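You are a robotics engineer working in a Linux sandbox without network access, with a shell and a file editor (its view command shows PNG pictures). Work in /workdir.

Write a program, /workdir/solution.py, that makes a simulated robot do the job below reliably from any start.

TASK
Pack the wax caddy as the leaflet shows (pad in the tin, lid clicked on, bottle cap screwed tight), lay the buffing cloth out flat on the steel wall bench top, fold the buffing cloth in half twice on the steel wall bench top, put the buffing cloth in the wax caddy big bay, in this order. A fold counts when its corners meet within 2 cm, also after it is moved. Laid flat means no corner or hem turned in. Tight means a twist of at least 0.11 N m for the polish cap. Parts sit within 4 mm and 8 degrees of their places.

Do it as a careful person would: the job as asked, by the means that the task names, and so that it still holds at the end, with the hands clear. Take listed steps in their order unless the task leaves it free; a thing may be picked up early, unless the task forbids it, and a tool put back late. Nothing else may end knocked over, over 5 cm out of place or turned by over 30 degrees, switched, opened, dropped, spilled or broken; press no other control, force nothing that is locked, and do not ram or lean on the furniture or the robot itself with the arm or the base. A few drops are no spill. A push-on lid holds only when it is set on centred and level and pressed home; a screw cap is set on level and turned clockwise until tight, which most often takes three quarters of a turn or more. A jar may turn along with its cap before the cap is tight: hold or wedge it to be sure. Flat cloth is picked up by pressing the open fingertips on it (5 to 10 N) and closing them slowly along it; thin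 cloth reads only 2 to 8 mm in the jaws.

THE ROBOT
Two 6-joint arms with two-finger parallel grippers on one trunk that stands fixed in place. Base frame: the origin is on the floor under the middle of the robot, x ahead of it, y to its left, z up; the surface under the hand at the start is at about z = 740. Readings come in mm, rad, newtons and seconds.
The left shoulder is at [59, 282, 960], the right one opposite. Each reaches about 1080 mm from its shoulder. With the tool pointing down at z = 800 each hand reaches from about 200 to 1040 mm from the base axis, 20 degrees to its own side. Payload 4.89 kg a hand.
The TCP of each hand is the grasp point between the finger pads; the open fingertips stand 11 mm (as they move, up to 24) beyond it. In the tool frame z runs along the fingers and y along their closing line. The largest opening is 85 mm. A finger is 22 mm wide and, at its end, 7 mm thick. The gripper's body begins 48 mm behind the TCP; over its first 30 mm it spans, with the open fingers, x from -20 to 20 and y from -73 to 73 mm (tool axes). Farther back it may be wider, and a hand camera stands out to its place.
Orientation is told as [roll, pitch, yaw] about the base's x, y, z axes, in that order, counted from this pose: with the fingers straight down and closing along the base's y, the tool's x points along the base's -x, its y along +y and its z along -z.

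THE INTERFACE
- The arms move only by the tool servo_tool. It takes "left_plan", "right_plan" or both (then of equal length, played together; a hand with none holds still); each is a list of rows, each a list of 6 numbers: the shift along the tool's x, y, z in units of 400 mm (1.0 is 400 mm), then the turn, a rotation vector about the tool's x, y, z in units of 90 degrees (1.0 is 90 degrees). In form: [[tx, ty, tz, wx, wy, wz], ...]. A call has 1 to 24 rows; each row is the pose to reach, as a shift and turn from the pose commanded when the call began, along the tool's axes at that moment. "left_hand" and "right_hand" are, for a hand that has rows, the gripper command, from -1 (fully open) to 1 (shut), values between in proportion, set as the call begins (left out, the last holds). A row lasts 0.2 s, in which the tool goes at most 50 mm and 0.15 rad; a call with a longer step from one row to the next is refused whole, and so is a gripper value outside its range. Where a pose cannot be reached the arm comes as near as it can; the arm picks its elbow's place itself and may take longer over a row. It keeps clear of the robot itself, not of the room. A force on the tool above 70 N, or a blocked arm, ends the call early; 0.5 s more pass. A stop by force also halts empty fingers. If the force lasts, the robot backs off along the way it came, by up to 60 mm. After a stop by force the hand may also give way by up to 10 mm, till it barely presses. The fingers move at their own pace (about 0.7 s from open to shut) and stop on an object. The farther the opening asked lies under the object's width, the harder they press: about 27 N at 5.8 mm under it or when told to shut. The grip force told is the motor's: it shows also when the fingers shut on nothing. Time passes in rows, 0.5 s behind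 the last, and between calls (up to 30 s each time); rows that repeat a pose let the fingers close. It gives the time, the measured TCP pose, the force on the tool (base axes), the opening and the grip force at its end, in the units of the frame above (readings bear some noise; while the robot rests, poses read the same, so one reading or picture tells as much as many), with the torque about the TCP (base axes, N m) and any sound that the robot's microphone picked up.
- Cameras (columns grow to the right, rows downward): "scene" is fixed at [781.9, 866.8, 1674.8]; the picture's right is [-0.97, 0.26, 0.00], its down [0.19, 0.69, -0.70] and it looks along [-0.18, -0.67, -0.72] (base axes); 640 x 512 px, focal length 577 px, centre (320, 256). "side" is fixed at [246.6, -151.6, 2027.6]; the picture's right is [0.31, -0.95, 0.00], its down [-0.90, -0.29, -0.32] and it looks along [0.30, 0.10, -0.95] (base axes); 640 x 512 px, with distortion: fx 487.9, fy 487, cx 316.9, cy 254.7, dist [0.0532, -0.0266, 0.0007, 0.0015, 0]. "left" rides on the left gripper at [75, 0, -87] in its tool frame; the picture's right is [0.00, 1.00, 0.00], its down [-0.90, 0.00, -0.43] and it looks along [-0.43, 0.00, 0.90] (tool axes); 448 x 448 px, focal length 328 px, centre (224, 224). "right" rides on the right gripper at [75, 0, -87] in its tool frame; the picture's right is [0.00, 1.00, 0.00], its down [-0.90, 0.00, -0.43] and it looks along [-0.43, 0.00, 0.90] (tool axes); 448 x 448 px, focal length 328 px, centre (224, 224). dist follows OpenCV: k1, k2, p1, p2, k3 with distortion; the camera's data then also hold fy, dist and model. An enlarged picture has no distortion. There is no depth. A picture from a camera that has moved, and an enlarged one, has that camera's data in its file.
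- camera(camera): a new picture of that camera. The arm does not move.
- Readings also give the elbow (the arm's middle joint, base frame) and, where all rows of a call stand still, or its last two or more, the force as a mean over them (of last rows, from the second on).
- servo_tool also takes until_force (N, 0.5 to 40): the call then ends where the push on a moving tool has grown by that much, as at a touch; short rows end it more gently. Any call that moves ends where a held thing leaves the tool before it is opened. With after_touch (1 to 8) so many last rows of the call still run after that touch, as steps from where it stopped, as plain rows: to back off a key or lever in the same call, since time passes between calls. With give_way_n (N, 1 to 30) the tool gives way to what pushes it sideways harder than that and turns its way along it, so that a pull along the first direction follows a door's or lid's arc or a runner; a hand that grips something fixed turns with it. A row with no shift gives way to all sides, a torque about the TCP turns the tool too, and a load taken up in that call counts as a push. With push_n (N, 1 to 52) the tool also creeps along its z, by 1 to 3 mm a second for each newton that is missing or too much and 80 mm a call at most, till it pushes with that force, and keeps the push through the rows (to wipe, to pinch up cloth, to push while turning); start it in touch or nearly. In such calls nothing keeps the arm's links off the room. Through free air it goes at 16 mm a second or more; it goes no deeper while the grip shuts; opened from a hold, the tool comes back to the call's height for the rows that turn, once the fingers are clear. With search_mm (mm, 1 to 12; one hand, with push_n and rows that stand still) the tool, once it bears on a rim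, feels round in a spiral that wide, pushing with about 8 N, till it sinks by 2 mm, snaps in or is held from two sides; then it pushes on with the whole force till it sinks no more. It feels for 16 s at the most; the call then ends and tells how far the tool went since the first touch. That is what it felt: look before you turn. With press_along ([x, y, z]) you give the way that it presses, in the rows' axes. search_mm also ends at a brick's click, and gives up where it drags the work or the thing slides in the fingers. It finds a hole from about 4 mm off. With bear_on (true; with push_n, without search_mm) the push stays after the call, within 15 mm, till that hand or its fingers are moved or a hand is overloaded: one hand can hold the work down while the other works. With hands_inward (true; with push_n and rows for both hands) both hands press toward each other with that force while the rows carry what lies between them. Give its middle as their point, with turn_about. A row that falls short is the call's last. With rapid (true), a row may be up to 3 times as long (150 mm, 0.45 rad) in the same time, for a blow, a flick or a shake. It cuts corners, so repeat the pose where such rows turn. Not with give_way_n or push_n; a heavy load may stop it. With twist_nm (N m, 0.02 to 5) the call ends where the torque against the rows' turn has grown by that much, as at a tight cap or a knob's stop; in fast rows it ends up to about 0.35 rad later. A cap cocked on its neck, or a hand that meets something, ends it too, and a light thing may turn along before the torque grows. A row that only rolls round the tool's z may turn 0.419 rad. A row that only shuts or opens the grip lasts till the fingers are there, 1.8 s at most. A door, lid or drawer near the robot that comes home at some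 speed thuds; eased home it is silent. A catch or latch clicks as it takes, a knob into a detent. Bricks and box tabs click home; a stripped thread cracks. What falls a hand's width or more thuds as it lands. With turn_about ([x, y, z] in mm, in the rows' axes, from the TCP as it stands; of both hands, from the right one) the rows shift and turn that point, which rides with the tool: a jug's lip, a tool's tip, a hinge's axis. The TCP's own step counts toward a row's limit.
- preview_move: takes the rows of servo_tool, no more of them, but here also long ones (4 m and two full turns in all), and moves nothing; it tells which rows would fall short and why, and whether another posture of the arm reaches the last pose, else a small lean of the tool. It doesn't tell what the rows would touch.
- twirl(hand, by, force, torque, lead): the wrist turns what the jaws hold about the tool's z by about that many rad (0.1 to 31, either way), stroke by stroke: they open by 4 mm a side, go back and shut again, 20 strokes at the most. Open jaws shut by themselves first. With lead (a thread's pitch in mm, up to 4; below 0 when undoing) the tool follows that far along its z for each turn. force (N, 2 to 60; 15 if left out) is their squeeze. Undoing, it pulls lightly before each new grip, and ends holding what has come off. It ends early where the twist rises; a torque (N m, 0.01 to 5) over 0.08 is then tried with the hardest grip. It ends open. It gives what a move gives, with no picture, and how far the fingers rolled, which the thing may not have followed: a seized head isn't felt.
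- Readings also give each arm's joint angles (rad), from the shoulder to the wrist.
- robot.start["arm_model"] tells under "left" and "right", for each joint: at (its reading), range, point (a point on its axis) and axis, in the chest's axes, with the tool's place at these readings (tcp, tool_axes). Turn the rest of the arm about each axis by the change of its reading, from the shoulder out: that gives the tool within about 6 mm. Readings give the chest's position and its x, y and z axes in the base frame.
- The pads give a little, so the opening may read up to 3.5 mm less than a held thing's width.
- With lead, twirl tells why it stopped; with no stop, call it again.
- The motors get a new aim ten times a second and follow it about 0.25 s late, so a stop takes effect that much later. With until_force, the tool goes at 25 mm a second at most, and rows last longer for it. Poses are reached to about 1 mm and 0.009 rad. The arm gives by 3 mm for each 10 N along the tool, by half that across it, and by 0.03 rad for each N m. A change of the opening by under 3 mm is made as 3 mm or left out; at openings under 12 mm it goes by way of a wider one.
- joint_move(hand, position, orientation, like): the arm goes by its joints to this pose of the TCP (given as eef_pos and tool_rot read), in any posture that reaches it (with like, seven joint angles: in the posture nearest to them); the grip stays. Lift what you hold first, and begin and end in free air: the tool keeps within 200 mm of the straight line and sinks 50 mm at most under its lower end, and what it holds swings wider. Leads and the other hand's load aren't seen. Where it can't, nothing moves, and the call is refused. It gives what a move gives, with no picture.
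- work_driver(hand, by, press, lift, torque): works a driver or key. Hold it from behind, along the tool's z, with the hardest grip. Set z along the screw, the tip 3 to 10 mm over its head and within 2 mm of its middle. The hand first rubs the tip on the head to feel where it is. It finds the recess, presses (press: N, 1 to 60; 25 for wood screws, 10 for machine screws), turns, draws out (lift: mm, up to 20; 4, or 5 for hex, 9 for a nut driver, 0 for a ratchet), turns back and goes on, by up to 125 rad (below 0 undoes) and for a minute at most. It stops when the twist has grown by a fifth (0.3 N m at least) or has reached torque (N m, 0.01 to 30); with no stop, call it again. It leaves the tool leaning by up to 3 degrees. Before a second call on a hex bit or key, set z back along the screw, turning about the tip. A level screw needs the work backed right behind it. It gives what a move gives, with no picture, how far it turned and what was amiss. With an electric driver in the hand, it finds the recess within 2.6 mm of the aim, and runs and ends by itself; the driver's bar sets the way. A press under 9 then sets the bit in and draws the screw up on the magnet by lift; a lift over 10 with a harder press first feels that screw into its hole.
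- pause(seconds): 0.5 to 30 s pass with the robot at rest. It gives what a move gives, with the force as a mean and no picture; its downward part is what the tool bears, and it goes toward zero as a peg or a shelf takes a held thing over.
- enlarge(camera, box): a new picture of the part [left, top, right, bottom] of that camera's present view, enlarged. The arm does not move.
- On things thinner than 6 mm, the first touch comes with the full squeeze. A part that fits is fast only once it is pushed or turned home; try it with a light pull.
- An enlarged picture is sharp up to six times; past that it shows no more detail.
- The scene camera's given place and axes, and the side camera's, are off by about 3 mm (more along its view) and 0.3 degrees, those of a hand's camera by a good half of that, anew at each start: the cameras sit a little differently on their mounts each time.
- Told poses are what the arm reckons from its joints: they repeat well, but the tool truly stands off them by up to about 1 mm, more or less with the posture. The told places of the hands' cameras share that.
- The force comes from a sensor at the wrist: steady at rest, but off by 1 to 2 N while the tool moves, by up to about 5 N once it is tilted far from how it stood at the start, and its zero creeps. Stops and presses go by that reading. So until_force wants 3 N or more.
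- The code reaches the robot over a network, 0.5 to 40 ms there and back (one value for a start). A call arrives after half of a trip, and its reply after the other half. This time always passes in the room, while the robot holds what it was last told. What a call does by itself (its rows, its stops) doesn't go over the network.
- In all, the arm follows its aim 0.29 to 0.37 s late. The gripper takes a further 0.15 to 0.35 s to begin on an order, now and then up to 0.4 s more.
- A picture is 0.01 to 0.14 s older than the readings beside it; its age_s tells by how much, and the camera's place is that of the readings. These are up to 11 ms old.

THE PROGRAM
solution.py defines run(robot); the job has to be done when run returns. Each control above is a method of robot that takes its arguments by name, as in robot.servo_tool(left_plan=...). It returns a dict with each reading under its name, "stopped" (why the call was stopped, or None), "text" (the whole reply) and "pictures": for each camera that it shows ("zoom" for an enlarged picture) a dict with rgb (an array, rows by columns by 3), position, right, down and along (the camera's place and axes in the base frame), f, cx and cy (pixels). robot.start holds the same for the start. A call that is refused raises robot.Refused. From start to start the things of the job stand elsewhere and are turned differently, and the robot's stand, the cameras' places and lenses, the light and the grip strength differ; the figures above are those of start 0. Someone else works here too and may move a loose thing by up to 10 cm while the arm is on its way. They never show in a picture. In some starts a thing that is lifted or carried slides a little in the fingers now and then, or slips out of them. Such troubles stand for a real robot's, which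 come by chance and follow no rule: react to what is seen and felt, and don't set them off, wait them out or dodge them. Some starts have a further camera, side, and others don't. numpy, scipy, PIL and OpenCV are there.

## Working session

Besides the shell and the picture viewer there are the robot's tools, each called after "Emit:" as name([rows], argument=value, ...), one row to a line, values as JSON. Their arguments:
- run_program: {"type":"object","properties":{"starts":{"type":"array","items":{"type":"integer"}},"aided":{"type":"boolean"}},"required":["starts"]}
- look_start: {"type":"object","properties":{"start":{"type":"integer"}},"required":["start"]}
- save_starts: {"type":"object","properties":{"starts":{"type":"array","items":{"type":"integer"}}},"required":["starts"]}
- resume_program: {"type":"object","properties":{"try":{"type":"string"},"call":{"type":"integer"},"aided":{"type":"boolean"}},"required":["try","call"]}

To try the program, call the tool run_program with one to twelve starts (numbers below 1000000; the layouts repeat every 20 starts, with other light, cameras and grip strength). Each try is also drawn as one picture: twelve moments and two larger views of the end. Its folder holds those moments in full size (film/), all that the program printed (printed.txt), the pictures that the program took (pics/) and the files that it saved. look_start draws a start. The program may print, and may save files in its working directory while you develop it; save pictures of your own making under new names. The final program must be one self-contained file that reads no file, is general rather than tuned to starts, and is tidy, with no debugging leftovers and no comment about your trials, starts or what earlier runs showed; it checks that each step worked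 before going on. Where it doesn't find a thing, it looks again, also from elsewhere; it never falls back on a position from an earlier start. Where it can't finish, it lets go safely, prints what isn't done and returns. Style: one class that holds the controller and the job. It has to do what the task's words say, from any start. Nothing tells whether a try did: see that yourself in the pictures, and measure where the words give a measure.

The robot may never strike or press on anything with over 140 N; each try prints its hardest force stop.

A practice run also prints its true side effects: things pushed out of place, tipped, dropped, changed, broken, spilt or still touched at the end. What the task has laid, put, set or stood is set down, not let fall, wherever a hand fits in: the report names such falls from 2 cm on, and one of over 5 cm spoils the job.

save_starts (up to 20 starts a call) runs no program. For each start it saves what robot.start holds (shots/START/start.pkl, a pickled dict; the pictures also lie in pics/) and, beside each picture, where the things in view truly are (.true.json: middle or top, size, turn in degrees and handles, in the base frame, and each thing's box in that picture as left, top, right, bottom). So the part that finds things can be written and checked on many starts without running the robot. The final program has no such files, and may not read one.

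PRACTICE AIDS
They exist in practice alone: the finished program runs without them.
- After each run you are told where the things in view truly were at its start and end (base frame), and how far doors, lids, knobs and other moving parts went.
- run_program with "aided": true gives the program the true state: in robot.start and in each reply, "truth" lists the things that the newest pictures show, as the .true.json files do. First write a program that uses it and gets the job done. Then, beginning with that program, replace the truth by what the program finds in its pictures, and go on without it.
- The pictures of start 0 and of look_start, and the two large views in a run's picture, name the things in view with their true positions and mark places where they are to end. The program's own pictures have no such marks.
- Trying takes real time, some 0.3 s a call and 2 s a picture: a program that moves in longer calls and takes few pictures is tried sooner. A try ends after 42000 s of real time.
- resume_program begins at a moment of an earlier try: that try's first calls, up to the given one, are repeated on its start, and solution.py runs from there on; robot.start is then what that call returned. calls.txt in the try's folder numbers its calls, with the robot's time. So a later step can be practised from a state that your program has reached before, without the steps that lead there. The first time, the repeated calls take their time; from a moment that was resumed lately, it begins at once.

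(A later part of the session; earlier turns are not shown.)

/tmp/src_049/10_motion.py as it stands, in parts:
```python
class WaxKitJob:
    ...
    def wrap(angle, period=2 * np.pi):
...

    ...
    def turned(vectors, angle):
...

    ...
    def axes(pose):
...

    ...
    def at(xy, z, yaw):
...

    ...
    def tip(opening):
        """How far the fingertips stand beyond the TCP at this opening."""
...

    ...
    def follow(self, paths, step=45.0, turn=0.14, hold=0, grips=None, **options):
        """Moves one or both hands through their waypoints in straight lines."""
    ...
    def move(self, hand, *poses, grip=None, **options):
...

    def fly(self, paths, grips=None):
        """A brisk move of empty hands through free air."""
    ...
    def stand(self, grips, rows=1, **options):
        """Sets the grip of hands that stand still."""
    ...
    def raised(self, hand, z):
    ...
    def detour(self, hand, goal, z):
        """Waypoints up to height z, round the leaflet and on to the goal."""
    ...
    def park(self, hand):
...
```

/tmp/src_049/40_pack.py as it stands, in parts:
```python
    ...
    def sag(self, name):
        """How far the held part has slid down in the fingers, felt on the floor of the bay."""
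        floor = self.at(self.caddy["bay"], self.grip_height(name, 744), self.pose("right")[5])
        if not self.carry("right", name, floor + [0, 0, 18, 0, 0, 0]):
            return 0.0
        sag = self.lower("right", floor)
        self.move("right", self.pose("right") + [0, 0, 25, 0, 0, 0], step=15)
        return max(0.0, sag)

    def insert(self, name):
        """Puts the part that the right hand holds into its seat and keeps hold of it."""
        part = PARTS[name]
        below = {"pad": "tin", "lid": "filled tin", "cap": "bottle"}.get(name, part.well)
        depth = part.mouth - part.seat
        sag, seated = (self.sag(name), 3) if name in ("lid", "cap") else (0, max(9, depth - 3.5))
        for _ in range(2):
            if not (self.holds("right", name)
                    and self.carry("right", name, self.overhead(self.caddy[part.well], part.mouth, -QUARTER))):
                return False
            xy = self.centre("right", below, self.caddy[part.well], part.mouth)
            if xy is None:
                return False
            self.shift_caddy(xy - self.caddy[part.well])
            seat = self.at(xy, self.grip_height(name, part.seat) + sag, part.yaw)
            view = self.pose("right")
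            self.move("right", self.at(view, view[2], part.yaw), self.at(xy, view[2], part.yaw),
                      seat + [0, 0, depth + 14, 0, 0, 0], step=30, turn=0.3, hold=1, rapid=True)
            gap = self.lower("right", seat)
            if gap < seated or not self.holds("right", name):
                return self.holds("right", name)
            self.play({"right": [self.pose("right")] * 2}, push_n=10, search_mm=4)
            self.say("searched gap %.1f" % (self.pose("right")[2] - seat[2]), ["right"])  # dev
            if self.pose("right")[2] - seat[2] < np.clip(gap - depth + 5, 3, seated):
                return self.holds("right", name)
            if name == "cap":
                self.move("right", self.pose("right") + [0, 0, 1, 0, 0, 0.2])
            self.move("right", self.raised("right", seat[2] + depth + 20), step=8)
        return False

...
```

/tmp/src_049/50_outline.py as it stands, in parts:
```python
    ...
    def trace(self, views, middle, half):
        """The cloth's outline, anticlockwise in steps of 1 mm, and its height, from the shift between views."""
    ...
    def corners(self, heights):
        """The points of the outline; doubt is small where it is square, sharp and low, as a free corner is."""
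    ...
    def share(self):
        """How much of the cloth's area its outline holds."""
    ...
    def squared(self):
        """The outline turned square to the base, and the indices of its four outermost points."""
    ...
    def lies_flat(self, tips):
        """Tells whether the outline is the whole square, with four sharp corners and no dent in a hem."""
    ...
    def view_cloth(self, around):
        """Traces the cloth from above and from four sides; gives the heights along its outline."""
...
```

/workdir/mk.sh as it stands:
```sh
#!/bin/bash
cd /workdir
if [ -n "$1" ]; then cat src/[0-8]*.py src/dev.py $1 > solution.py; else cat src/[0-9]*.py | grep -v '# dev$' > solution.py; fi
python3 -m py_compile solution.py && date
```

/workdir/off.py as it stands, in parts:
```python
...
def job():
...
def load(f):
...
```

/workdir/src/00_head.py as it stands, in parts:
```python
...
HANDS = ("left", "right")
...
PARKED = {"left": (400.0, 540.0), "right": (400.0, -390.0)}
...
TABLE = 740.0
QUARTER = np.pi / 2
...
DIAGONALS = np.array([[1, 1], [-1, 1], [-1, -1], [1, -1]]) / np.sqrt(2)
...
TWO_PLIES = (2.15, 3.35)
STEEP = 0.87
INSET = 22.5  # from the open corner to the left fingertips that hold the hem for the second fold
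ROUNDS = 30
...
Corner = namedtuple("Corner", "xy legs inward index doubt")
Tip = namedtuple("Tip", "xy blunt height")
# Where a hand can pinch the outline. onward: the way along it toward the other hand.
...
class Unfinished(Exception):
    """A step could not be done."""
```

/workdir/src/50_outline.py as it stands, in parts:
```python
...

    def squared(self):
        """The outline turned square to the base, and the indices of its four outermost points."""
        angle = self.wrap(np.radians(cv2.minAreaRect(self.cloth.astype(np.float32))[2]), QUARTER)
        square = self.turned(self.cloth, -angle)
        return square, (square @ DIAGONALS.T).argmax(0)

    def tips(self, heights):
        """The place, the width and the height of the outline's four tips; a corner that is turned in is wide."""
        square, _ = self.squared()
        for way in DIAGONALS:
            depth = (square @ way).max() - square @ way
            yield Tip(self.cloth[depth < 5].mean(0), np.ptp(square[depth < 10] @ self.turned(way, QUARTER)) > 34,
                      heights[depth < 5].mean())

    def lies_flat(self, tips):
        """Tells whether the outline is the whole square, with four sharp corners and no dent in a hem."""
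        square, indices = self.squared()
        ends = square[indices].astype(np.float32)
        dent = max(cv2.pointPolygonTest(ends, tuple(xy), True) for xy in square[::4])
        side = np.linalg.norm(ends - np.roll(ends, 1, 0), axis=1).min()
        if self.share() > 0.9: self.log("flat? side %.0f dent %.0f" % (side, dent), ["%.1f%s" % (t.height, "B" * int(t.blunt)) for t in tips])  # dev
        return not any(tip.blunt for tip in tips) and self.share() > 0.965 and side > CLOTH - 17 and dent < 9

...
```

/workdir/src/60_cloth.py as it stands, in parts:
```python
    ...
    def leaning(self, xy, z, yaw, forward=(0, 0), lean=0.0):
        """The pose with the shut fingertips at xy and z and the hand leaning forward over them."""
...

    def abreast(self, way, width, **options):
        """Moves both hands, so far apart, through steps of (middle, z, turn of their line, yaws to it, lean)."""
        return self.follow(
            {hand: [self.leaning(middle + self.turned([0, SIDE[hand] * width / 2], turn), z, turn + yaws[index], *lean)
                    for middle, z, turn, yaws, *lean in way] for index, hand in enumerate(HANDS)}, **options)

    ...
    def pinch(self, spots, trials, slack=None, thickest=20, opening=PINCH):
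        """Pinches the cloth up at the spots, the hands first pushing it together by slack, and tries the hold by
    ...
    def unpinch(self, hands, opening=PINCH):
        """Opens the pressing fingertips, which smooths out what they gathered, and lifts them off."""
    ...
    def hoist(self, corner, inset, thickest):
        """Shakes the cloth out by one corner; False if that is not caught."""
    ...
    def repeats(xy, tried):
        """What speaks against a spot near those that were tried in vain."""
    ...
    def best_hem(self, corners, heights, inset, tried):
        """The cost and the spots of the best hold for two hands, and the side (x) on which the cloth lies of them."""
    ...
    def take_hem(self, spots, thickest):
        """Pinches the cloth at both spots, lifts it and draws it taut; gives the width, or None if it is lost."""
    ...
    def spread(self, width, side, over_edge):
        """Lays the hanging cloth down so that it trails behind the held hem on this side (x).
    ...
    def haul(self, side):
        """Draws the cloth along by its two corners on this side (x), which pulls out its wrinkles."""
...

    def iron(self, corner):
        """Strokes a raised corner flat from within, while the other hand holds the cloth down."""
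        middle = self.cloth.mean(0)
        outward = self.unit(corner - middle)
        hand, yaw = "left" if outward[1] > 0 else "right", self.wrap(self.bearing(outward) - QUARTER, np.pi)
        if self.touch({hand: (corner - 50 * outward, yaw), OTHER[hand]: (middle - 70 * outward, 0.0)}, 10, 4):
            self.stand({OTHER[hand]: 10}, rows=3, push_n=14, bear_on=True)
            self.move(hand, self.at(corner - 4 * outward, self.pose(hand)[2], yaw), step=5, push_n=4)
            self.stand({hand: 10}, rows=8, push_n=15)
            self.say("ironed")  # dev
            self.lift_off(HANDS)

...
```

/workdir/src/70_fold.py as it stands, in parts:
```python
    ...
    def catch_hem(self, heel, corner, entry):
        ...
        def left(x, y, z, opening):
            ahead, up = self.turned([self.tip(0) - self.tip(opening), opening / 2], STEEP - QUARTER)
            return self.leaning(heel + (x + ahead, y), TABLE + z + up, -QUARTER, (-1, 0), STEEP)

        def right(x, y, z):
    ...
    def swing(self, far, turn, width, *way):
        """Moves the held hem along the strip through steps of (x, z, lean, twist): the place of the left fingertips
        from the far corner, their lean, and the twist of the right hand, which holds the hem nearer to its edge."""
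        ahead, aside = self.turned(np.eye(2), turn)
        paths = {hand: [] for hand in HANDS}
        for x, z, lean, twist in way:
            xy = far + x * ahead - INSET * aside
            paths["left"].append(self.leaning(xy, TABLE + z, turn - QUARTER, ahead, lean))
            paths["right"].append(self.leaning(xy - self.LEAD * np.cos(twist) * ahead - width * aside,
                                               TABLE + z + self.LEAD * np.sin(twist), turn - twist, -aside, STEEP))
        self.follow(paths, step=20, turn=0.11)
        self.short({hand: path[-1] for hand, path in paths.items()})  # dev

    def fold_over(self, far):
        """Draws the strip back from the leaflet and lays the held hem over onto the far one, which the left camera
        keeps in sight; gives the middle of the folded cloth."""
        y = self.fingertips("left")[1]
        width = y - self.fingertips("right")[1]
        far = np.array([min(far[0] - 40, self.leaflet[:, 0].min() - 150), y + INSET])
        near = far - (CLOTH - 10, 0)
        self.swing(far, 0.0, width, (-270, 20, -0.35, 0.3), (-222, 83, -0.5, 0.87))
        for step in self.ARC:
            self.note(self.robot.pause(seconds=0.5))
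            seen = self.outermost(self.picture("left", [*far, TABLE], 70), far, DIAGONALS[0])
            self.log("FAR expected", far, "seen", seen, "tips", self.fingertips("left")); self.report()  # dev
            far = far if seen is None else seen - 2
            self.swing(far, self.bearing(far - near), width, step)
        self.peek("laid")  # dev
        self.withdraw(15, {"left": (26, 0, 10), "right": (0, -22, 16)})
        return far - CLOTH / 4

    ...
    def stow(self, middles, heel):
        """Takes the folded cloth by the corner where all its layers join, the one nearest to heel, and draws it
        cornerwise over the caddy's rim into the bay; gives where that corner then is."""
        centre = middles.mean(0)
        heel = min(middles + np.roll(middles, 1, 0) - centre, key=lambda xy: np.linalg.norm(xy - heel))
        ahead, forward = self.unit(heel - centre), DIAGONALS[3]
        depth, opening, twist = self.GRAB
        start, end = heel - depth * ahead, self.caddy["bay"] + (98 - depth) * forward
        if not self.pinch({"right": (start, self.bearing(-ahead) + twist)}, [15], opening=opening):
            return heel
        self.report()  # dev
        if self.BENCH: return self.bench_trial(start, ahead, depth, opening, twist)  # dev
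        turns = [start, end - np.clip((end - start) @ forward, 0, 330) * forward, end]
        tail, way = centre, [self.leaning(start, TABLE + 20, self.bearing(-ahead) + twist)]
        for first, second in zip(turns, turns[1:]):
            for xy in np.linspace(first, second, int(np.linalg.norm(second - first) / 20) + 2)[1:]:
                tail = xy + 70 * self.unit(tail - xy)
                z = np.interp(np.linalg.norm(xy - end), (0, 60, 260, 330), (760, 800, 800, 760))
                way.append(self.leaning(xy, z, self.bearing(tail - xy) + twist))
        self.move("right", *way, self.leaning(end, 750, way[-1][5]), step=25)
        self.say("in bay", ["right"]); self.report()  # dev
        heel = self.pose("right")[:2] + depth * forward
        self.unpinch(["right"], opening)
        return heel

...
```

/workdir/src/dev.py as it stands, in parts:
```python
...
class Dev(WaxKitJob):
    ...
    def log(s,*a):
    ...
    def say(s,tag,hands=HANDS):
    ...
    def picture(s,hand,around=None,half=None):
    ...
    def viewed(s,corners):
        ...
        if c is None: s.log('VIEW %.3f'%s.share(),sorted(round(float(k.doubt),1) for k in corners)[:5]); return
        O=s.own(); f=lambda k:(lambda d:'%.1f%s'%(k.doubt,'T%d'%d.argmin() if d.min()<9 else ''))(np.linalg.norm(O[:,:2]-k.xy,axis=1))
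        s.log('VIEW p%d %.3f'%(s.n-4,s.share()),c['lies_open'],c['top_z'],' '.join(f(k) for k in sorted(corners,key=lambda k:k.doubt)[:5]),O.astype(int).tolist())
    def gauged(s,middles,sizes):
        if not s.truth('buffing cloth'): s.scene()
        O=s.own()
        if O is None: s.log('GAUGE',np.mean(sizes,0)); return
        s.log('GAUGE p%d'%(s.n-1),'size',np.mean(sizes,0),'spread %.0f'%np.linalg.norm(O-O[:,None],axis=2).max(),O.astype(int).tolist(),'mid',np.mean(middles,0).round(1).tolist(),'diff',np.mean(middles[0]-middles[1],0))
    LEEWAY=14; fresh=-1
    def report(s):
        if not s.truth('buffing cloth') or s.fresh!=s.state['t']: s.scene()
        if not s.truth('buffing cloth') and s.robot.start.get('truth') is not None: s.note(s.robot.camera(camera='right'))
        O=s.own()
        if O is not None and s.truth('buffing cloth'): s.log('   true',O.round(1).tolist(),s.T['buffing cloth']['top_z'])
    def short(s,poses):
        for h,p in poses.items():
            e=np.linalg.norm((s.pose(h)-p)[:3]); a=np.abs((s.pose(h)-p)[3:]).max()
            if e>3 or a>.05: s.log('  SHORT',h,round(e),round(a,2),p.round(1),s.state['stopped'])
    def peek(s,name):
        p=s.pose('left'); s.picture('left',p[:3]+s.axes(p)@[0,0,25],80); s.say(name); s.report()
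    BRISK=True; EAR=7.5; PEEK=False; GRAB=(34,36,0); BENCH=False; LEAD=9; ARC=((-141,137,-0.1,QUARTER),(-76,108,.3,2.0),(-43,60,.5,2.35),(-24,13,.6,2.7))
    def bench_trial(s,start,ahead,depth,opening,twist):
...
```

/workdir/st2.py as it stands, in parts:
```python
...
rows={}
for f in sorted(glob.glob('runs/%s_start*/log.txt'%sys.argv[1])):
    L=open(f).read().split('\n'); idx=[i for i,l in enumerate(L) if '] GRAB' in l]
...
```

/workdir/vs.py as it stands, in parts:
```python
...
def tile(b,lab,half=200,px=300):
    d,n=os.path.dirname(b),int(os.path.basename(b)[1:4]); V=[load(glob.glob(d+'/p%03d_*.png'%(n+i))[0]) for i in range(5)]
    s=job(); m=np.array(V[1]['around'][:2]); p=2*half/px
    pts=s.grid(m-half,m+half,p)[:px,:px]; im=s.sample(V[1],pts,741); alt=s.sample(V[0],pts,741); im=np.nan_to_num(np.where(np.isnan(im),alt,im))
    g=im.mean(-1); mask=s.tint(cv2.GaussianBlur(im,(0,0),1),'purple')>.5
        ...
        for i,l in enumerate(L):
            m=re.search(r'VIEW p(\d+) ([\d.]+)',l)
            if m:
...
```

```bash
cd /workdir && cat off.py && cat > sf.py <<'EOF'
"""per-corner shortfall of nearly flat views; caches outlines"""
from off import *
import re,os,pickle
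C=pickle.load(open('/tmp/sf.pkl','rb')) if os.path.exists('/tmp/sf.pkl') else {}
for run in sys.argv[1:]:
    for d in sorted(glob.glob(f'runs/{run}_start*')):
        for l in open(d+'/log.txt'):
            m=re.search(r'VIEW p(\d+) ([\d.]+)',l)
            if not m or float(m.group(2))<.88 or (d,int(m.group(1))) in C: continue
            n=int(m.group(1)); V=[load(glob.glob(d+'/p%03d_*.png'%(n+i))[0]) for i in range(5)]
            s=job(); c,h=s.trace(V,np.array(V[1]['around'][:2]),270)
            O=np.array(eval('[['+l.split(' [[')[1])) if ' [[' in l else None
            C[d,n]=(c,h,O)
pickle.dump(C,open('/tmp/sf.pkl','wb'))
for (d,n),(c,h,O) in sorted(C.items()):
    if d.split('/')[1][:3] not in sys.argv[1:]: continue
    s=job(); s.cloth=c; sq,idx=s.squared(); ang=s.wrap(np.radians(cv2.minAreaRect(c.astype(np.float32))[2]),QUARTER)
    tips=list(s.tips(h)); out=[]; K=s.corners(h)
    for way,t in zip(DIAGONALS,tips):
        sg=np.sign(way); near=((sq-sq.mean(0))*sg>0).all(1)
        box=(sq[near]*sg).max(0)*sg; B=s.turned(box,ang); short=((box-sq)@way).min()
        o=O[np.linalg.norm(O[:,:2]-B,axis=1).argmin()] if O is not None else np.zeros(3)
        k=min(K,key=lambda k:np.linalg.norm(k.xy-t.xy))
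        out.append('%3.0f/%4.1f/%3.1f%s(%2.0f,z%2d)'%(short,t.height,k.doubt,'B' if t.blunt else ' ',np.linalg.norm(o[:2]-B),o[2]-740))
    print(d[5:].replace('_start',':'),'%3d %.3f'%(n,s.share()),'F' if s.lies_flat(tips) else ' ',np.ptp(sq,axis=0).round().astype(int),' | '.join(out))
EOF
./mk.sh exps/pv.py; time python3 sf.py 046 051
```

```text
"""offline harness"""
import glob,json,sys,numpy as np,cv2,types,time
from tools import load,montage
ns={}; exec(''.join(open(f).read() for f in sorted(glob.glob('/workdir/src/[0-8]*.py'))),ns); globals().update({k:v for k,v in ns.items() if k[0]!='_'})
TRUE={'tin':'paste wax tin','pad':'applicator pad','lid':'wax tin lid','bottle':'polish bottle','cap':'polish cap','brush':'detail brush'}
def job():
    s=WaxKitJob(types.SimpleNamespace(start={})); s.log=s.say=lambda *a,**k:None; return s
np.set_printoptions(precision=2,suppress=True,linewidth=200)

_load=load
def load(f):
    v=_load(f); im=v['rgb'].astype(np.float32)
    if v['f']<328.5 and v['cx']==224: im[262:,:125]=im[262:,325:]=im[425:]=np.nan
    v['image']=im; return v
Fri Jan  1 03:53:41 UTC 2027
046:76  28 0.974   [299 299]   5/ 3.2/1.5 ( 5,z 5) |   5/-0.1/0.9 ( 9,z 1) |   9/ 0.9/1.7 (15,z 1) |   5/ 2.1/1.1 ( 7,z 3)
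046:76  33 1.007 F [302 303]   3/ 2.8/1.3 ( 4,z 4) |   4/ 0.2/0.9 ( 8,z 1) |   7/ 0.7/1.6 (10,z 1) |   5/ 2.4/1.3 ( 7,z 3)
046:77  33 0.995 F [303 302]   3/ 2.8/1.5 ( 5,z 3) |   4/-0.1/0.8 ( 5,z 1) |   4/ 0.3/0.8 ( 5,z 2) |   5/ 0.3/1.1 ( 6,z 1)
046:77  51 0.913   [293 300]  10/ 0.7/0.8 (13,z 1) |   7/-0.2/0.6 ( 8,z 1) |   9/ 5.4/2.9 (11,z12) |   9/ 5.2/2.2 (12,z 9)
046:77  56 0.988 F [299 300]   3/ 0.6/0.6 ( 5,z 1) |   4/-0.4/0.5 ( 4,z 1) |   7/ 5.3/2.6 ( 8,z12) |   4/ 4.7/1.9 ( 7,z 7)
046:79  33 0.981 F [299 300]   4/ 5.6/2.5 ( 6,z 9) |   8/ 1.3/1.0 ( 7,z 3) |   5/ 0.5/1.0 ( 5,z 1) |   6/ 1.4/0.9 ( 6,z 2)
046:79  56 0.987 F [300 298]   7/ 4.7/1.9 ( 9,z 8) |   5/ 1.4/0.8 ( 3,z 3) |   3/ 0.4/1.1 ( 4,z 1) |   5/ 1.3/0.8 ( 6,z 2)
046:80  28 0.902   [281 303]  20/ 4.3/3.5B(34,z 1) |   9/ 1.1/1.5 ( 9,z 1) |   7/ 3.0/1.9 ( 8,z 1) |   3/ 3.0/1.9 ( 3,z 2)
046:80  33 0.973   [299 298]  10/10.8/5.1 (23,z 1) |   5/ 1.0/1.4 ( 4,z 1) |   3/ 2.3/1.5 ( 4,z 1) |   4/ 3.6/2.0 ( 6,z 3)
046:80  38 0.991 F [300 299]   9/ 3.0/1.8 ( 8,z 1) |   3/ 1.6/1.5 ( 4,z 2) |   2/ 2.9/1.4 ( 4,z 2) |   4/ 3.1/1.8 ( 5,z 3)
046:81  33 0.982 F [297 299]   4/ 0.1/0.3 ( 2,z 1) |   3/ 0.1/0.7 ( 1,z 1) |   3/ 2.6/1.7 ( 3,z 1) |   2/ 2.9/1.7 ( 3,z 3)
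046:81  61 0.975 F [295 302]   7/-0.6/1.4 ( 4,z 1) |   3/ 2.6/1.3 ( 2,z 6) |   4/ 3.1/1.6 ( 5,z 4) |   4/ 4.5/1.9 ( 6,z 4)
046:82  33 0.996 F [299 300]   5/ 1.0/1.0 ( 5,z 1) |   4/-0.4/0.3 ( 4,z 1) |   3/ 6.0/3.1 ( 5,z 8) |   3/ 1.0/1.3 ( 4,z 1)
046:82  51 0.968   [299 302]   7/ 1.0/1.0 (10,z 1) |  14/ 9.9/3.9 (20,z17) |   5/ 0.9/0.9 ( 4,z 1) |  11/ 1.5/1.9 (12,z 3)
046:82  56 0.991 F [303 299]   6/ 0.5/0.7 ( 7,z 1) |   6/11.6/4.5 (15,z17) |   3/-0.8/0.3 ( 4,z 1) |  10/ 2.1/2.0 (11,z 2)
046:82  61 1.005 F [302 300]   3/ 1.5/1.2 ( 4,z 1) |  10/ 9.6/3.9 (15,z17) |   3/ 0.2/0.6 ( 3,z 1) |   4/ 0.8/0.9 ( 4,z 2)
046:83  33 0.963   [297 297]   4/ 1.8/1.1 ( 4,z 1) |   7/-0.9/0.8 ( 5,z 1) |   3/ 2.2/1.3 ( 3,z 3) |   3/ 3.3/1.6 ( 5,z 2)
046:83  38 0.976 F [297 298]   4/ 1.5/1.0 ( 3,z 1) |   4/ 0.3/0.8 ( 2,z 2) |   3/ 2.3/1.6 ( 3,z 3) |   3/ 3.1/1.9 ( 5,z 2)
046:84  28 0.959   [290 301]   6/ 6.8/3.2 ( 8,z 9) |   5/ 1.0/0.9 ( 7,z 2) |   4/ 1.1/0.8 ( 3,z 3) |   4/ 2.5/1.5 ( 4,z 3)
046:84  33 0.993 F [299 303]   3/ 5.1/2.2 ( 6,z 6) |   4/ 0.9/0.8 ( 5,z 2) |   5/ 2.2/1.2 ( 3,z 4) |   3/ 3.0/1.6 ( 4,z 4)
046:85  28 0.965   [296 299]   9/ 1.2/1.7 ( 9,z 1) |  20/ 5.5/3.9B(30,z20) |   3/ 2.7/1.5 ( 5,z 1) |   3/ 4.2/1.9 ( 4,z 2)
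046:85  33 0.965   [296 299]   8/ 0.6/1.4 ( 9,z 1) |  19/ 5.8/4.2B(29,z20) |   4/ 1.9/1.2 ( 5,z 1) |   3/ 4.3/2.3 ( 4,z 2)
046:85  38 0.965   [299 296]   6/ 1.5/1.2 ( 4,z 3) |  20/ 5.8/4.5B(30,z20) |   4/ 3.4/2.0 ( 4,z 1) |   2/ 4.1/2.2 ( 3,z 3)
046:85  43 0.967   [299 296]   5/ 1.4/1.0 ( 5,z 3) |  12/10.7/5.7B(16,z21) |   3/ 2.1/1.4 ( 5,z 1) |   2/ 4.2/2.4 ( 3,z 3)
046:85  48 0.979   [296 299]   5/ 0.6/1.0 ( 2,z 2) |  11/11.2/5.9B(17,z21) |   4/ 2.8/1.5 ( 6,z 1) |   3/ 3.6/1.9 ( 5,z 3)
046:85  53 0.946   [299 298]   5/ 2.0/1.5 ( 3,z 2) |  35/ 0.1/2.3 (51,z 3) |   1/ 0.0/1.1 ( 7,z 1) |   3/ 5.3/2.7 ( 4,z 3)
046:85  58 0.974   [300 298]   3/ 0.3/0.9 ( 1,z 2) |  34/ 3.5/3.3B(40,z 3) |   2/ 2.0/1.1 ( 3,z 1) |   3/ 4.0/2.0 ( 4,z 3)
051:88  65 1.001 F [301 300]   4/ 1.1/0.4 ( 5,z 3) |   5/-0.5/0.7 ( 5,z 1) |   4/-0.1/0.6 ( 6,z 1) |   4/ 1.3/0.7 ( 6,z 3)
051:89  64 0.992 F [300 299]   3/ 0.7/0.8 ( 4,z 1) |   3/-0.2/0.3 ( 1,z 1) |   2/ 3.2/1.5 ( 3,z 3) |   3/ 3.0/1.5 ( 5,z 1)
051:90  65 0.881   [276 298]   7/ 2.0/2.1 ( 8,z 2) |   3/-1.1/0.1 ( 2,z 1) |   6/ 3.2/1.7 ( 6,z 3) |   7/ 1.9/2.0 (13,z 1)
051:90  70 0.991 F [300 300]   4/ 1.1/1.2 ( 5,z 1) |   3/ 0.5/0.8 ( 1,z 1) |   2/ 2.8/1.6 ( 3,z 3) |   6/ 2.0/2.3 ( 9,z 1)
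051:91  96 0.928   [292 298]  11/ 0.2/1.2 (12,z 1) |   8/ 2.8/1.6 (10,z 7) |   9/14.1/7.1B(15,z22) |  10/11.1/5.1 (27,z 1)
051:91 101 0.938   [290 304]   1/ 2.8/1.5 ( 2,z 5) |  11/12.5/5.9 (14,z20) |   9/ 4.2/3.4 ( 9,z 1) |  17/ 2.2/3.5B(29,z 1)
051:92 106 0.924   [298 297]   7/-0.1/0.6 (20,z 1) |   7/ 4.4/2.0 ( 9,z 9) |   5/ 2.4/1.5 ( 7,z 2) |  32/ 7.8/4.4B(71,z 1)
051:92 116 0.937   [299 297]  11/ 0.8/0.9 (24,z 1) |   6/ 3.4/1.6 ( 9,z 6) |   4/ 1.9/1.3 ( 5,z 1) |  31/ 8.4/4.8B(70,z 1)
051:93 189 0.886   [290 301]   8/ 3.8/1.7 ( 9,z 3) |   6/-0.6/0.7 ( 6,z 1) |  12/ 2.8/1.5 (15,z 3) |  14/ 2.0/1.1 (19,z 1)
051:93 194 0.983 F [300 298]   6/ 3.0/1.4 ( 6,z 3) |   4/-0.8/0.3 ( 3,z 1) |   2/ 1.7/1.0 ( 2,z 3) |   4/-0.2/0.7 ( 4,z 1)
051:94  57 0.944   [295 298]   5/ 2.3/1.2 ( 3,z 3) |   4/ 1.4/1.9 ( 6,z 1) |   7/ 0.4/1.0 ( 9,z 1) |   8/ 7.1/3.0 ( 7,z11)
051:94  62 0.984 F [297 301]   3/ 1.2/0.7 ( 2,z 3) |   5/ 1.1/1.5 ( 7,z 1) |   3/ 1.2/1.1 ( 4,z 1) |   4/ 4.1/1.6 ( 4,z 7)
051:95  86 0.975 F [297 300]   5/ 0.9/1.1 ( 3,z 1) |  13/ 9.5/4.1 (15,z12) |   3/ 1.3/1.1 ( 6,z 1) |   3/ 1.5/1.2 ( 5,z 1)
051:95  91 0.953   [300 302]   8/ 0.9/1.0 ( 7,z 1) |   4/ 5.5/2.8 ( 9,z11) |   7/ 1.4/1.0 ( 9,z 1) |   4/ 0.6/1.0 ( 5,z 1)
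051:95  96 0.938   [306 299]   9/ 1.2/1.0 ( 9,z 1) |   3/ 5.9/2.5 ( 7,z11) |   6/ 0.8/1.0 ( 9,z 1) |   3/ 0.3/0.7 ( 5,z 1)
051:95 101 0.939   [307 299]   9/ 1.1/1.1 ( 9,z 1) |   3/ 5.4/2.7 ( 7,z11) |   6/ 0.9/0.9 ( 9,z 1) |   4/ 0.2/0.9 ( 5,z 1)
051:96  76 0.891   [293 289]   7/ 2.0/1.2 ( 9,z 2) |   4/-0.6/0.3 ( 3,z 1) |  21/ 1.6/1.8 (29,z 1) |   3/ 1.8/1.7 ( 4,z 1)
051:96  81 0.942   [294 298]   5/ 2.3/1.6 ( 7,z 3) |   4/-0.3/0.4 ( 3,z 1) |  23/ 4.5/3.2 (28,z 1) |   4/ 0.8/1.3 ( 7,z 1)
051:96  86 0.952   [294 298]   6/ 0.6/1.3 ( 8,z 1) |  18/ 7.9/4.5 (24,z 1) |   5/-0.7/1.0 ( 2,z 1) |   8/ 2.4/1.5 ( 9,z 2)
051:96  91 0.919   [298 291]  11/ 0.3/1.1 (14,z 1) |   6/ 5.5/3.5 (15,z 1) |   7/-0.3/1.2 ( 3,z 1) |   7/ 1.7/1.4 ( 8,z 2)
051:96  96 0.940   [297 295]   8/-0.2/0.9 (10,z 1) |   8/ 6.1/3.6 (16,z 1) |   4/-0.8/0.6 ( 4,z 1) |   7/ 1.6/1.1 ( 8,z 2)
051:96 101 0.946   [297 296]   6/ 0.7/0.8 ( 7,z 1) |   8/ 5.7/3.5 (16,z 1) |   7/-0.1/0.8 ( 8,z 1) |   4/ 2.5/1.6 ( 6,z 2)
051:97  56 0.907   [293 302]   8/ 2.3/2.0 ( 8,z 1) |   7/ 1.1/1.4 ( 8,z 1) |  11/ 2.7/1.6 (17,z 2) |  13/ 2.0/1.4 (16,z 2)
051:97  61 0.998 F [301 300]   5/ 0.3/0.8 ( 3,z 1) |   4/ 0.4/0.9 ( 3,z 1) |   3/ 2.1/1.6 ( 4,z 1) |   3/ 1.6/1.4 ( 5,z 2)
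051:98  61 0.919   [292 292]   9/ 1.9/1.7 (11,z 1) |   7/ 8.8/4.2 ( 8,z17) |   9/-0.0/0.7 ( 7,z 1) |   3/ 5.3/3.0 ( 8,z 4)
051:98  66 0.955   [296 297]   9/ 2.4/1.6 (10,z 1) |   4/ 6.9/3.3 ( 7,z15) |   5/ 0.7/0.7 ( 3,z 1) |   3/ 4.7/2.8 ( 6,z 3)
051:98  71 0.972 F [298 298]   5/ 2.9/2.3 ( 5,z 1) |   6/ 9.1/4.1 ( 8,z15) |   5/ 0.3/0.7 ( 3,z 1) |   2/ 3.2/1.6 ( 4,z 1)
051:98  76 0.902   [294 307]   5/ 2.5/1.9 ( 6,z 1) |   4/ 9.2/4.2 ( 4,z14) |  13/ 0.5/0.8 (17,z 1) |   3/ 3.1/1.8 ( 5,z 1)
051:98  81 0.942   [292 300]   7/ 4.8/3.5 ( 9,z 3) |   4/ 0.7/1.4 ( 1,z 1) |   6/ 9.5/4.2 ( 7,z14) |   7/ 3.8/2.2 ( 9,z 1)
051:98  86 0.965 F [296 299]   8/ 3.2/2.4 (10,z 3) |   3/-1.1/0.5 ( 1,z 1) |   5/ 6.7/3.0 ( 5,z13) |   6/ 1.9/1.1 ( 7,z 1)
051:99  56 0.952   [291 300]   5/ 3.7/1.7 ( 5,z 5) |   5/ 2.0/1.3 ( 7,z 2) |   6/ 6.1/3.7 ( 9,z12) |   5/ 2.2/1.4 ( 6,z 4)
051:99  61 0.939   [299 304]   3/ 3.1/1.6 ( 4,z 4) |   9/ 1.1/1.0 (12,z 2) |   2/ 4.5/2.4 ( 5,z 6) |  10/ 2.5/1.5 (13,z 4)
051:99  66 0.980 F [306 302]   2/ 3.4/1.7 ( 3,z 3) |   6/ 2.1/1.4 ( 9,z 2) |   3/ 7.0/3.2 ( 7,z 9) |   6/ 4.7/2.3 ( 9,z 5)
051:99  71 0.954   [301 304]   3/ 2.8/1.3 ( 3,z 3) |   9/ 0.8/0.9 (12,z 2) |   2/ 5.8/2.7 ( 8,z 9) |   8/ 3.2/1.6 (10,z 5)
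051:99  76 0.987 F [300 309]   3/ 2.9/1.5 ( 3,z 4) |   6/ 1.2/1.0 ( 9,z 2) |   2/ 5.1/2.5 ( 6,z 7) |   4/ 3.2/1.5 ( 4,z 5)
real	0m9.552s
user	0m8.298s
sys	0m1.966s
```

```bash
cd /workdir && cp -r src /tmp/src_051 && python3 - <<'EOF'
import re
def sub(f,a,b,n=1):
    t=open(f).read(); assert t.count(a)>=1,(f,a); open(f,'w').write(t.replace(a,b))
# head
sub('src/00_head.py','''STEEP = 0.87
''','''# How far a hand leans when it lays a hem down, and when it runs a finger under one.
STEEP, SLANT = 0.87, 0.8
''')
sub('src/00_head.py','Tip = namedtuple("Tip", "xy blunt height")','''# One of the four tips of the nearly flat cloth. xy: where it belongs. flaw: how far it falls short or stands up.
Tip = namedtuple("Tip", "xy blunt flaw")''')
# pack
sub('src/40_pack.py','''        """How far the held part has slid down in the fingers, felt on the floor of the bay."""''','''        """How far the held part has slid down (or up) in the fingers, felt on the floor of the bay."""''')
sub('src/40_pack.py','return max(0.0, sag)','return sag')
sub('src/40_pack.py','''        sag, seated = (self.sag(name), 3) if name in ("lid", "cap") else (0, max(9, depth - 3.5))
''','''        sag = self.sag(name) if name in ("lid", "cap") else 0
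        seated = {"lid": 3, "cap": 1}.get(name, max(9, depth - 3.5))
''')
sub('src/40_pack.py','np.clip(gap - depth + 5, 3, seated)','min(max(gap - depth + 5, 3), seated)')
# outline
t=open('src/50_outline.py').read()
a=t.index('    def squared(self):'); b=t.index('    def lies_flat')
t=t[:a]+'''    def skew(self):
        """By how much the sides of the outline are turned from the base's axes."""
        return self.wrap(np.radians(cv2.minAreaRect(self.cloth.astype(np.float32))[2]), QUARTER)

    def squared(self):
        """The outline turned square to the base, and the indices of its four outermost points."""
        square = self.turned(self.cloth, -self.skew())
        return square, (square @ DIAGONALS.T).argmax(0)

    def tips(self, heights):
        """The outline's four tips; a corner that is turned in makes a blunt one."""
        square, _ = self.squared()
        for way in DIAGONALS:
            quadrant = square[((square - square.mean(0)) * way > 0).all(1)] * np.sign(way)
            place = quadrant.max(0, initial=-np.inf) * np.sign(way)
            depth = (square @ way).max() - square @ way
            yield Tip(self.turned(place, self.skew()), np.ptp(square[depth < 10] @ self.turned(way, QUARTER)) > 34,
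                      ((place - square) @ way).min() + 1.5 * heights[depth < 5].mean())

'''+t[b:]
t=t.replace('["%.1f%s" % (t.height, "B" * int(t.blunt)) for t in tips]','["%.0f%s" % (t.flaw, "B" * int(t.blunt)) for t in tips]')
t=t.replace('''            quadrant = square[((square - square.mean(0)) * way > 0).all(1)] * np.sign(way)
            place = quadrant.max(0, initial=-np.inf) * np.sign(way)
            depth = (square @ way).max() - square @ way
''','''            depth = (square @ way).max() - square @ way
            place = (square[depth < 90] * np.sign(way)).max(0) * np.sign(way)
''')
open('src/50_outline.py','w').write(t)
# cloth
t=open('src/60_cloth.py').read()
t=t.replace('''    def abreast(self''','''    def spatula(self, xy, z, yaw, forward, opening):
        """The leaning pose in which the lower of the open fingertips is at xy and z."""
        pose = self.leaning(xy, z, yaw, forward, SLANT)
        _, closing, fingers = self.axes(pose).T
        pose[:3] += np.sign(closing[2]) * closing * opening / 2 + (self.tip(0) - self.tip(opening)) * fingers
        return pose

    def abreast(self''')
a=t.index('    def iron(self')
t=t[:a]+'''    def uncurl(self, corner):
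        """Opens a creased corner: one hand lifts the hem beside it, and the other slips a finger under that hem and
        draws its nearly shut jaws along it and over the corner."""
        turn = self.skew()
        end, side = np.sign(self.turned(corner - self.cloth.mean(0), -turn))
        if not 370 < corner[0] < self.leaflet[:, 0].min() - 80:
            self.haul(-end)
            return
        hand, holder = HANDS if side > 0 else HANDS[::-1]
        along, inward = self.turned([[end, 0], [0, -side]], turn)
        hem, yaw = corner - 140 * along, turn + side * QUARTER
        self.park(hand)
        if not self.pinch({holder: (hem + 12 * inward, yaw)}, [20]):
            return
        pressing = self.pose(holder) - [0, 0, 17, 0, 0, 0]
        self.move(holder, self.leaning(hem + 12 * inward - 12 * along, TABLE + 55, yaw, inward, 0.75), step=15)
        self.fly({hand: self.detour(hand, self.at(hem + 30 * along - 150 * inward, 900, turn), 900)}, {hand: 70})
        for run, depth, z, roll, opening, lift in self.STRIP:
            poses = {hand: self.spatula(hem + run * along + depth * inward, TABLE + z, turn + roll * end * side, -inward, opening),
                     holder: self.leaning(hem + 12 * inward - 12 * along, TABLE + lift, yaw, inward, 0.75 * min(1, lift / 40))}
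            self.follow({name: [pose] for name, pose in poses.items()}, step=20 if depth < 0 else 8, grips={hand: opening})
            self.short(poses); self.say("strip %d" % run)  # dev
            if self.PEEK and depth > 0: self.peek("s%d" % run, hand)  # dev
        self.move(hand, self.raised(hand, 900))
        self.park(hand)
        self.move(holder, pressing, step=10)
        self.unpinch([holder])

    def shake_out(self, heights, tried, over_edge):
        """Lifts the cloth by its best holds and lays it down anew. Gives the side (x) on which it trails if a whole
        hem was held, 0 after any other hold, and None, with the spots added to tried, if nothing was caught."""
        corners = self.corners(heights)
        if not corners:
            return None
        inset, thickest = (30, 35, 26)[len(tried) // 2 % 3], 20 if tried else TWO_PLIES[1]
        cost, spots, side = self.best_hem(corners, heights, inset, tried)
        self.log("pair %.1f" % cost, side)  # dev
        if cost > 13 or self.rounds == 1:
            corner = min(corners, key=lambda corner: corner.doubt + self.repeats(corner.xy, tried))
            self.log("HOIST", corner.xy, round(corner.doubt, 1))  # dev
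            tried += [corner.xy] * 2
            return 0 if self.hoist(corner, inset, thickest) else None
        self.log("SPREAD")  # dev
        tried += [xy for xy, _ in spots.values()]
        width = self.take_hem(spots, thickest)
        if width is None:
            return None
        whole = 180 < width < 235
        self.log("EDGE" if whole and side < 0 and over_edge else "FLING")  # dev
        self.spread(width, side, whole and side < 0 and over_edge)
        return side * whole

    def flatten(self):
        """Works the cloth till it is seen to lie flat: shakes it out, hauls it smooth and opens creased corners."""
        around, tried, hauls, uncurls, stubborn = self.cloth.mean(0), [], [], 2, False
        while self.rounds < ROUNDS:
            self.rounds += 1
            heights = self.view_cloth(around)
            around, tips = self.cloth.mean(0), list(self.tips(heights))
            self.viewed(self.corners(heights))  # dev
            flat, worst = self.lies_flat(tips), max(tips, key=lambda tip: tip.flaw)
            if flat and (worst.flaw < 22 or not uncurls):
                return
            if self.share() > 0.72 and (len(hauls) == 2 or hauls and not (flat or worst.blunt)):
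                self.log("HAUL")  # dev
                self.haul(hauls.pop())
            elif self.share() > 0.88 and worst.flaw > 14 and uncurls:
                self.log("UNCURL", worst.xy)  # dev
                self.uncurl(worst.xy)
                hauls, uncurls = [np.sign(worst.xy[0] - around[0])], uncurls - 1
            else:
                side, hauls = self.shake_out(heights, tried, stubborn), []
                if side is not None:
                    around, tried, uncurls = self.work, [], 3
                if side:
                    hauls, stubborn = [-side, side], True
        raise Unfinished("the cloth could not be laid flat")
'''
open('src/60_cloth.py','w').write(t)
# fold
sub('src/70_fold.py','''            ahead, up = self.turned([self.tip(0) - self.tip(opening), opening / 2], STEEP - QUARTER)
            return self.leaning(heel + (x + ahead, y), TABLE + z + up, -QUARTER, (-1, 0), STEEP)
''','''            return self.spatula(heel + (x, y), TABLE + z, -QUARTER, (-1, 0), opening)
''')
sub('src/70_fold.py','(-270, 20, -0.35, 0.3)','(-258, 50, -0.4, 0.6)')
sub('src/70_fold.py','self.LEAD','9')
sub('src/70_fold.py','        depth, opening, twist = self.GRAB\n','        depth, opening, twist = self.GRAB\n')
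sub('src/dev.py','''    def peek(s,name):
        p=s.pose('left'); s.picture('left',p[:3]+s.axes(p)@[0,0,25],80); s.say(name); s.report()
    BRISK=True; EAR=7.5; PEEK=False; GRAB=(34,36,0); BENCH=False; LEAD=9; ARC=((-141,137,-0.1,QUARTER),(-76,108,.3,2.0),(-43,60,.5,2.35),(-24,13,.6,2.7))''','''    def peek(s,name,h='left'):
        p=s.pose(h); s.picture(h,p[:3]+s.axes(p)@[0,0,25],80); s.say(name); s.report()
    BRISK=True; PEEK=False; GRAB=(23,56,0); BENCH=False; ARC=((-137,141,-0.1,QUARTER),(-70,111,.3,2.0),(-36,62,.5,2.35),(-16,15,.6,2.7))
    STRIP=((6,-40,50,.6,70,55),(6,-12,12,.6,70,55),(6,24,12,.6,70,55),(36,24,9,.2,44,50),(52,25,8,0,12,32),(66,26,8,0,5,20),(92,26,8,0,5,14),(92,26,8,0,0,14),(135,26,8,0,6,14))''')
sub('src/dev.py','LEEWAY=14','LEEWAY=10.5')
EOF
cat > exps/pv.py <<'EOF'
def run(robot):
    import re
    s=Dev(robot)
    def preview(poses):
        o={}
        for h,P in poses.items():
            st=s.pose(h); back=s.axes(st).T
            o[h+'_plan']=[[*map(float,back@(p[:3]-st[:3])/400),*map(float,Rotation.from_matrix(back@s.axes(p)).as_rotvec()/QUARTER)] for p in P]
        return robot.preview_move(**o)['text']
    for side,ys in ((1,(158,250)),(-1,(-138,-50))):
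        hand,holder=HANDS if side>0 else HANDS[::-1]
        s.fly({h:[s.at(PARKED[h],1040,0)] for h in HANDS})
        s.fly({hand:[s.at((540,ys[0]+side*200),1000,0)],holder:[s.at((540,ys[0]-side*60),1000,side*QUARTER)]},{hand:70,holder:0})
        for op in (70,12):
          s.stand({hand:op})
          for y in ys:
            for end,xs in ((-1,(300,340,380,440,500)),(1,(600,680,760))):
                for x in xs:
                    along,inward=np.array([end,0.]),np.array([0.,-side]); hem=np.array([x,y])-140*along; yaw=side*QUARTER
                    A=[s.at(hem+30*along-200*inward,900,0)]*2+[s.at(hem+30*along-150*inward,900,0)]; B=[s.at(hem+12*inward,900,yaw),s.at(hem+12*inward,766,yaw),s.leaning(hem+12*inward-12*along,795,yaw,inward,.75)]
                    for run,depth,z,roll,opening,lift in s.STRIP:
                        if (opening>30)!=(op>30): continue
                        A.append(s.spatula(hem+run*along+depth*inward,TABLE+z,roll*end*side,-inward,opening)); B.append(s.leaning(hem+12*inward-12*along,TABLE+lift,yaw,inward,.75*min(1,lift/40)))
                    try: t=preview({hand:A,holder:B})
                    except Exception as e: t=repr(e)
                    s.log(side,op,y,end,x,repr(re.sub(r'; no clear.*?\)',')',t)[:300]))
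EOF
./mk.sh exps/pv.py
```

```text
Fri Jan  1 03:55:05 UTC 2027
```

Emit:
run_program(starts=[4], aided=true)

```text
start 4: the program ran to its end; ended at 13 s after 72 calls; force stops 0; side effects: none; picture: runs/053_start4/film.png
truly, at the start (base frame, mm): paste wax tin middle [478.0, 35.0, 759.0], turned 59.0 degrees; polish bottle middle [514.0, 334.0, 784.0], turned -104.0 degrees; detail brush middle [409.0, 270.0, 778.0], turned 115.0 degrees; applicator pad middle [410.0, 118.0, 748.0], turned 113.0 degrees; wax tin lid middle [658.0, 84.0, 752.0], turned -117.0 degrees; polish cap middle [560.0, 126.0, 748.0], turned -124.0 degrees; buffing cloth middle [687.0, 382.0, 754.0], its own corners [[722.0, 429.0, 741.0], [790.0, 377.0, 753.0], [604.0, 307.0, 741.0], [634.0, 451.0, 741.0]], 33% lying open; steel wall bench top top [580.0, 5.0, 740.0], turned -90.0 degrees; wax caddy big bay top [591.0, -330.0, 744.0], turned -90.0 degrees; wax caddy middle [630.0, -330.0, 755.0], turned -90.0 degrees; leaflet middle [857.0, 51.0, 873.0], turned -92.0 degrees
truly, at the end (base frame, mm): paste wax tin middle [478.0, 35.0, 759.0], turned 59.0 degrees; polish bottle middle [514.0, 334.0, 784.0], turned -104.0 degrees; detail brush middle [409.0, 270.0, 778.0], turned 115.0 degrees; applicator pad middle [410.0, 118.0, 748.0], turned 113.0 degrees; wax tin lid middle [658.0, 84.0, 752.0], turned -117.0 degrees; polish cap middle [560.0, 126.0, 748.0], turned -124.0 degrees; buffing cloth middle [687.0, 382.0, 754.0], its own corners [[722.0, 429.0, 741.0], [790.0, 377.0, 753.0], [604.0, 307.0, 741.0], [634.0, 451.0, 741.0]], 33% lying open; steel wall bench top top [580.0, 5.0, 740.0], turned -90.0 degrees; wax caddy big bay top [591.0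, -330.0, 744.0], turned -90.0 degrees; wax caddy middle [630.0, -330.0, 755.0], turned -90.0 degrees; leaflet middle [857.0, 51.0, 873.0], turned -92.0 degrees
```

```bash
cd /workdir && cut -c13-260 runs/053_start4/log.txt | sed 's/hand would fall short//g; s/the arm would meet//g'
```

```text
 1 70 158 -1 300 'every row is in reach'
 1 70 158 -1 340 'every row is in reach'
 1 70 158 -1 380 'every row is in reach'
 1 70 158 -1 440 'every row is in reach'
 1 70 158 -1 500 'every row is in reach'
 1 70 158 1 600 'every row is in reach'
 1 70 158 1 680 'every row is in reach'
 1 70 158 1 760 'every row is in reach'
 1 70 250 -1 300 'every row is in reach'
 1 70 250 -1 340 'every row is in reach'
 1 70 250 -1 380 'every row is in reach'
 1 70 250 -1 440 'every row is in reach'
 1 70 250 -1 500 'every row is in reach'
 1 70 250 1 600 'every row is in reach'
 1 70 250 1 680 'every row is in reach'
 1 70 250 1 760 'every row is in reach'
 1 12 158 -1 300 "left : row 8 (row 8:  the robot's body; short by 20.0 mm and 0.0 rad)"
 1 12 158 -1 340 'every row is in reach'
 1 12 158 -1 380 'every row is in reach'
 1 12 158 -1 440 'every row is in reach'
 1 12 158 -1 500 'every row is in reach'
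 1 12 158 1 600 'every row is in reach'
 1 12 158 1 680 'every row is in reach'
 1 12 158 1 760 'every row is in reach'
 1 12 250 -1 300 "left : row 8 (row 8:  the robot's body; short by 31.0 mm and 0.0 rad)"
 1 12 250 -1 340 'every row is in reach'
 1 12 250 -1 380 'every row is in reach'
 1 12 250 -1 440 'every row is in reach'
 1 12 250 -1 500 'every row is in reach'
 1 12 250 1 600 'every row is in reach'
 1 12 250 1 680 'every row is in reach'
 1 12 250 1 760 'every row is in reach'
 -1 70 -138 -1 300 'every row is in reach'
 -1 70 -138 -1 340 'every row is in reach'
 -1 70 -138 -1 380 'every row is in reach'
 -1 70 -138 -1 440 'every row is in reach'
 -1 70 -138 -1 500 'every row is in reach'
 -1 70 -138 1 600 'every row is in reach'
 -1 70 -138 1 680 'every row is in reach'
 -1 70 -138 1 760 'every row is in reach'
 -1 70 -50 -1 300 'every row is in reach'
 -1 70 -50 -1 340 'every row is in reach'
 -1 70 -50 -1 380 'every row is in reach'
 -1 70 -50 -1 440 'every row is in reach'
 -1 70 -50 -1 500 'every row is in reach'
 -1 70 -50 1 600 'every row is in reach'
 -1 70 -50 1 680 'every row is in reach'
 -1 70 -50 1 760 'every row is in reach'
 -1 12 -138 -1 300 "right : row 8 (row 8:  the robot's body; short by 12.0 mm and 0.0 rad)"
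 -1 12 -138 -1 340 'every row is in reach'
 -1 12 -138 -1 380 'every row is in reach'
 -1 12 -138 -1 440 'every row is in reach'
 -1 12 -138 -1 500 'every row is in reach'
 -1 12 -138 1 600 'every row is in reach'
 -1 12 -138 1 680 'every row is in reach'
 -1 12 -138 1 760 'every row is in reach'
 -1 12 -50 -1 300 'every row is in reach'
 -1 12 -50 -1 340 'every row is in reach'
 -1 12 -50 -1 380 'every row is in reach'
 -1 12 -50 -1 440 'every row is in reach'
 -1 12 -50 -1 500 'every row is in reach'
 -1 12 -50 1 600 'every row is in reach'
 -1 12 -50 1 680 'every row is in reach'
 -1 12 -50 1 760 'every row is in reach'
```

```bash
cd /workdir && sed -i 's/if not 370 < corner\[0\]/if not 340 < corner[0]/' src/60_cloth.py && ./mk.sh exps/f1.py && echo "src='/workdir/runs/046_start85',flatten=5,STOW=1,PEEK=True" > variants.txt && cat mock3.py | head -50
```

```text
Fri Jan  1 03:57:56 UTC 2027
"""smoke test of a resume experiment: python3 mock3.py start"""
import sys,shutil
src=open('/workdir/mock.py').read().split("os.makedirs")[0]; exec(src)
k=int(sys.argv[1]); d='/tmp/mock_start%d'%k; os.makedirs(d,exist_ok=True); os.chdir(d); os.system('rm -f *')
keep=open('/workdir/variants.txt').read()
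r=Robot(k%20)
for h,p in (('left',[620,-24,764]),('right',[345,-24,764])):
    r.st[h+'_eef_pos']=p; r.st[h+'_tool_rot']=[0,0,0]; r.start[h+'_eef_pos']=p
try: runpy.run_path('/workdir/solution.py')['run'](r); print('mock ok',r.n,'calls',round(r.st['t']),'s')
finally: open('/workdir/variants.txt','w').write(keep)
```

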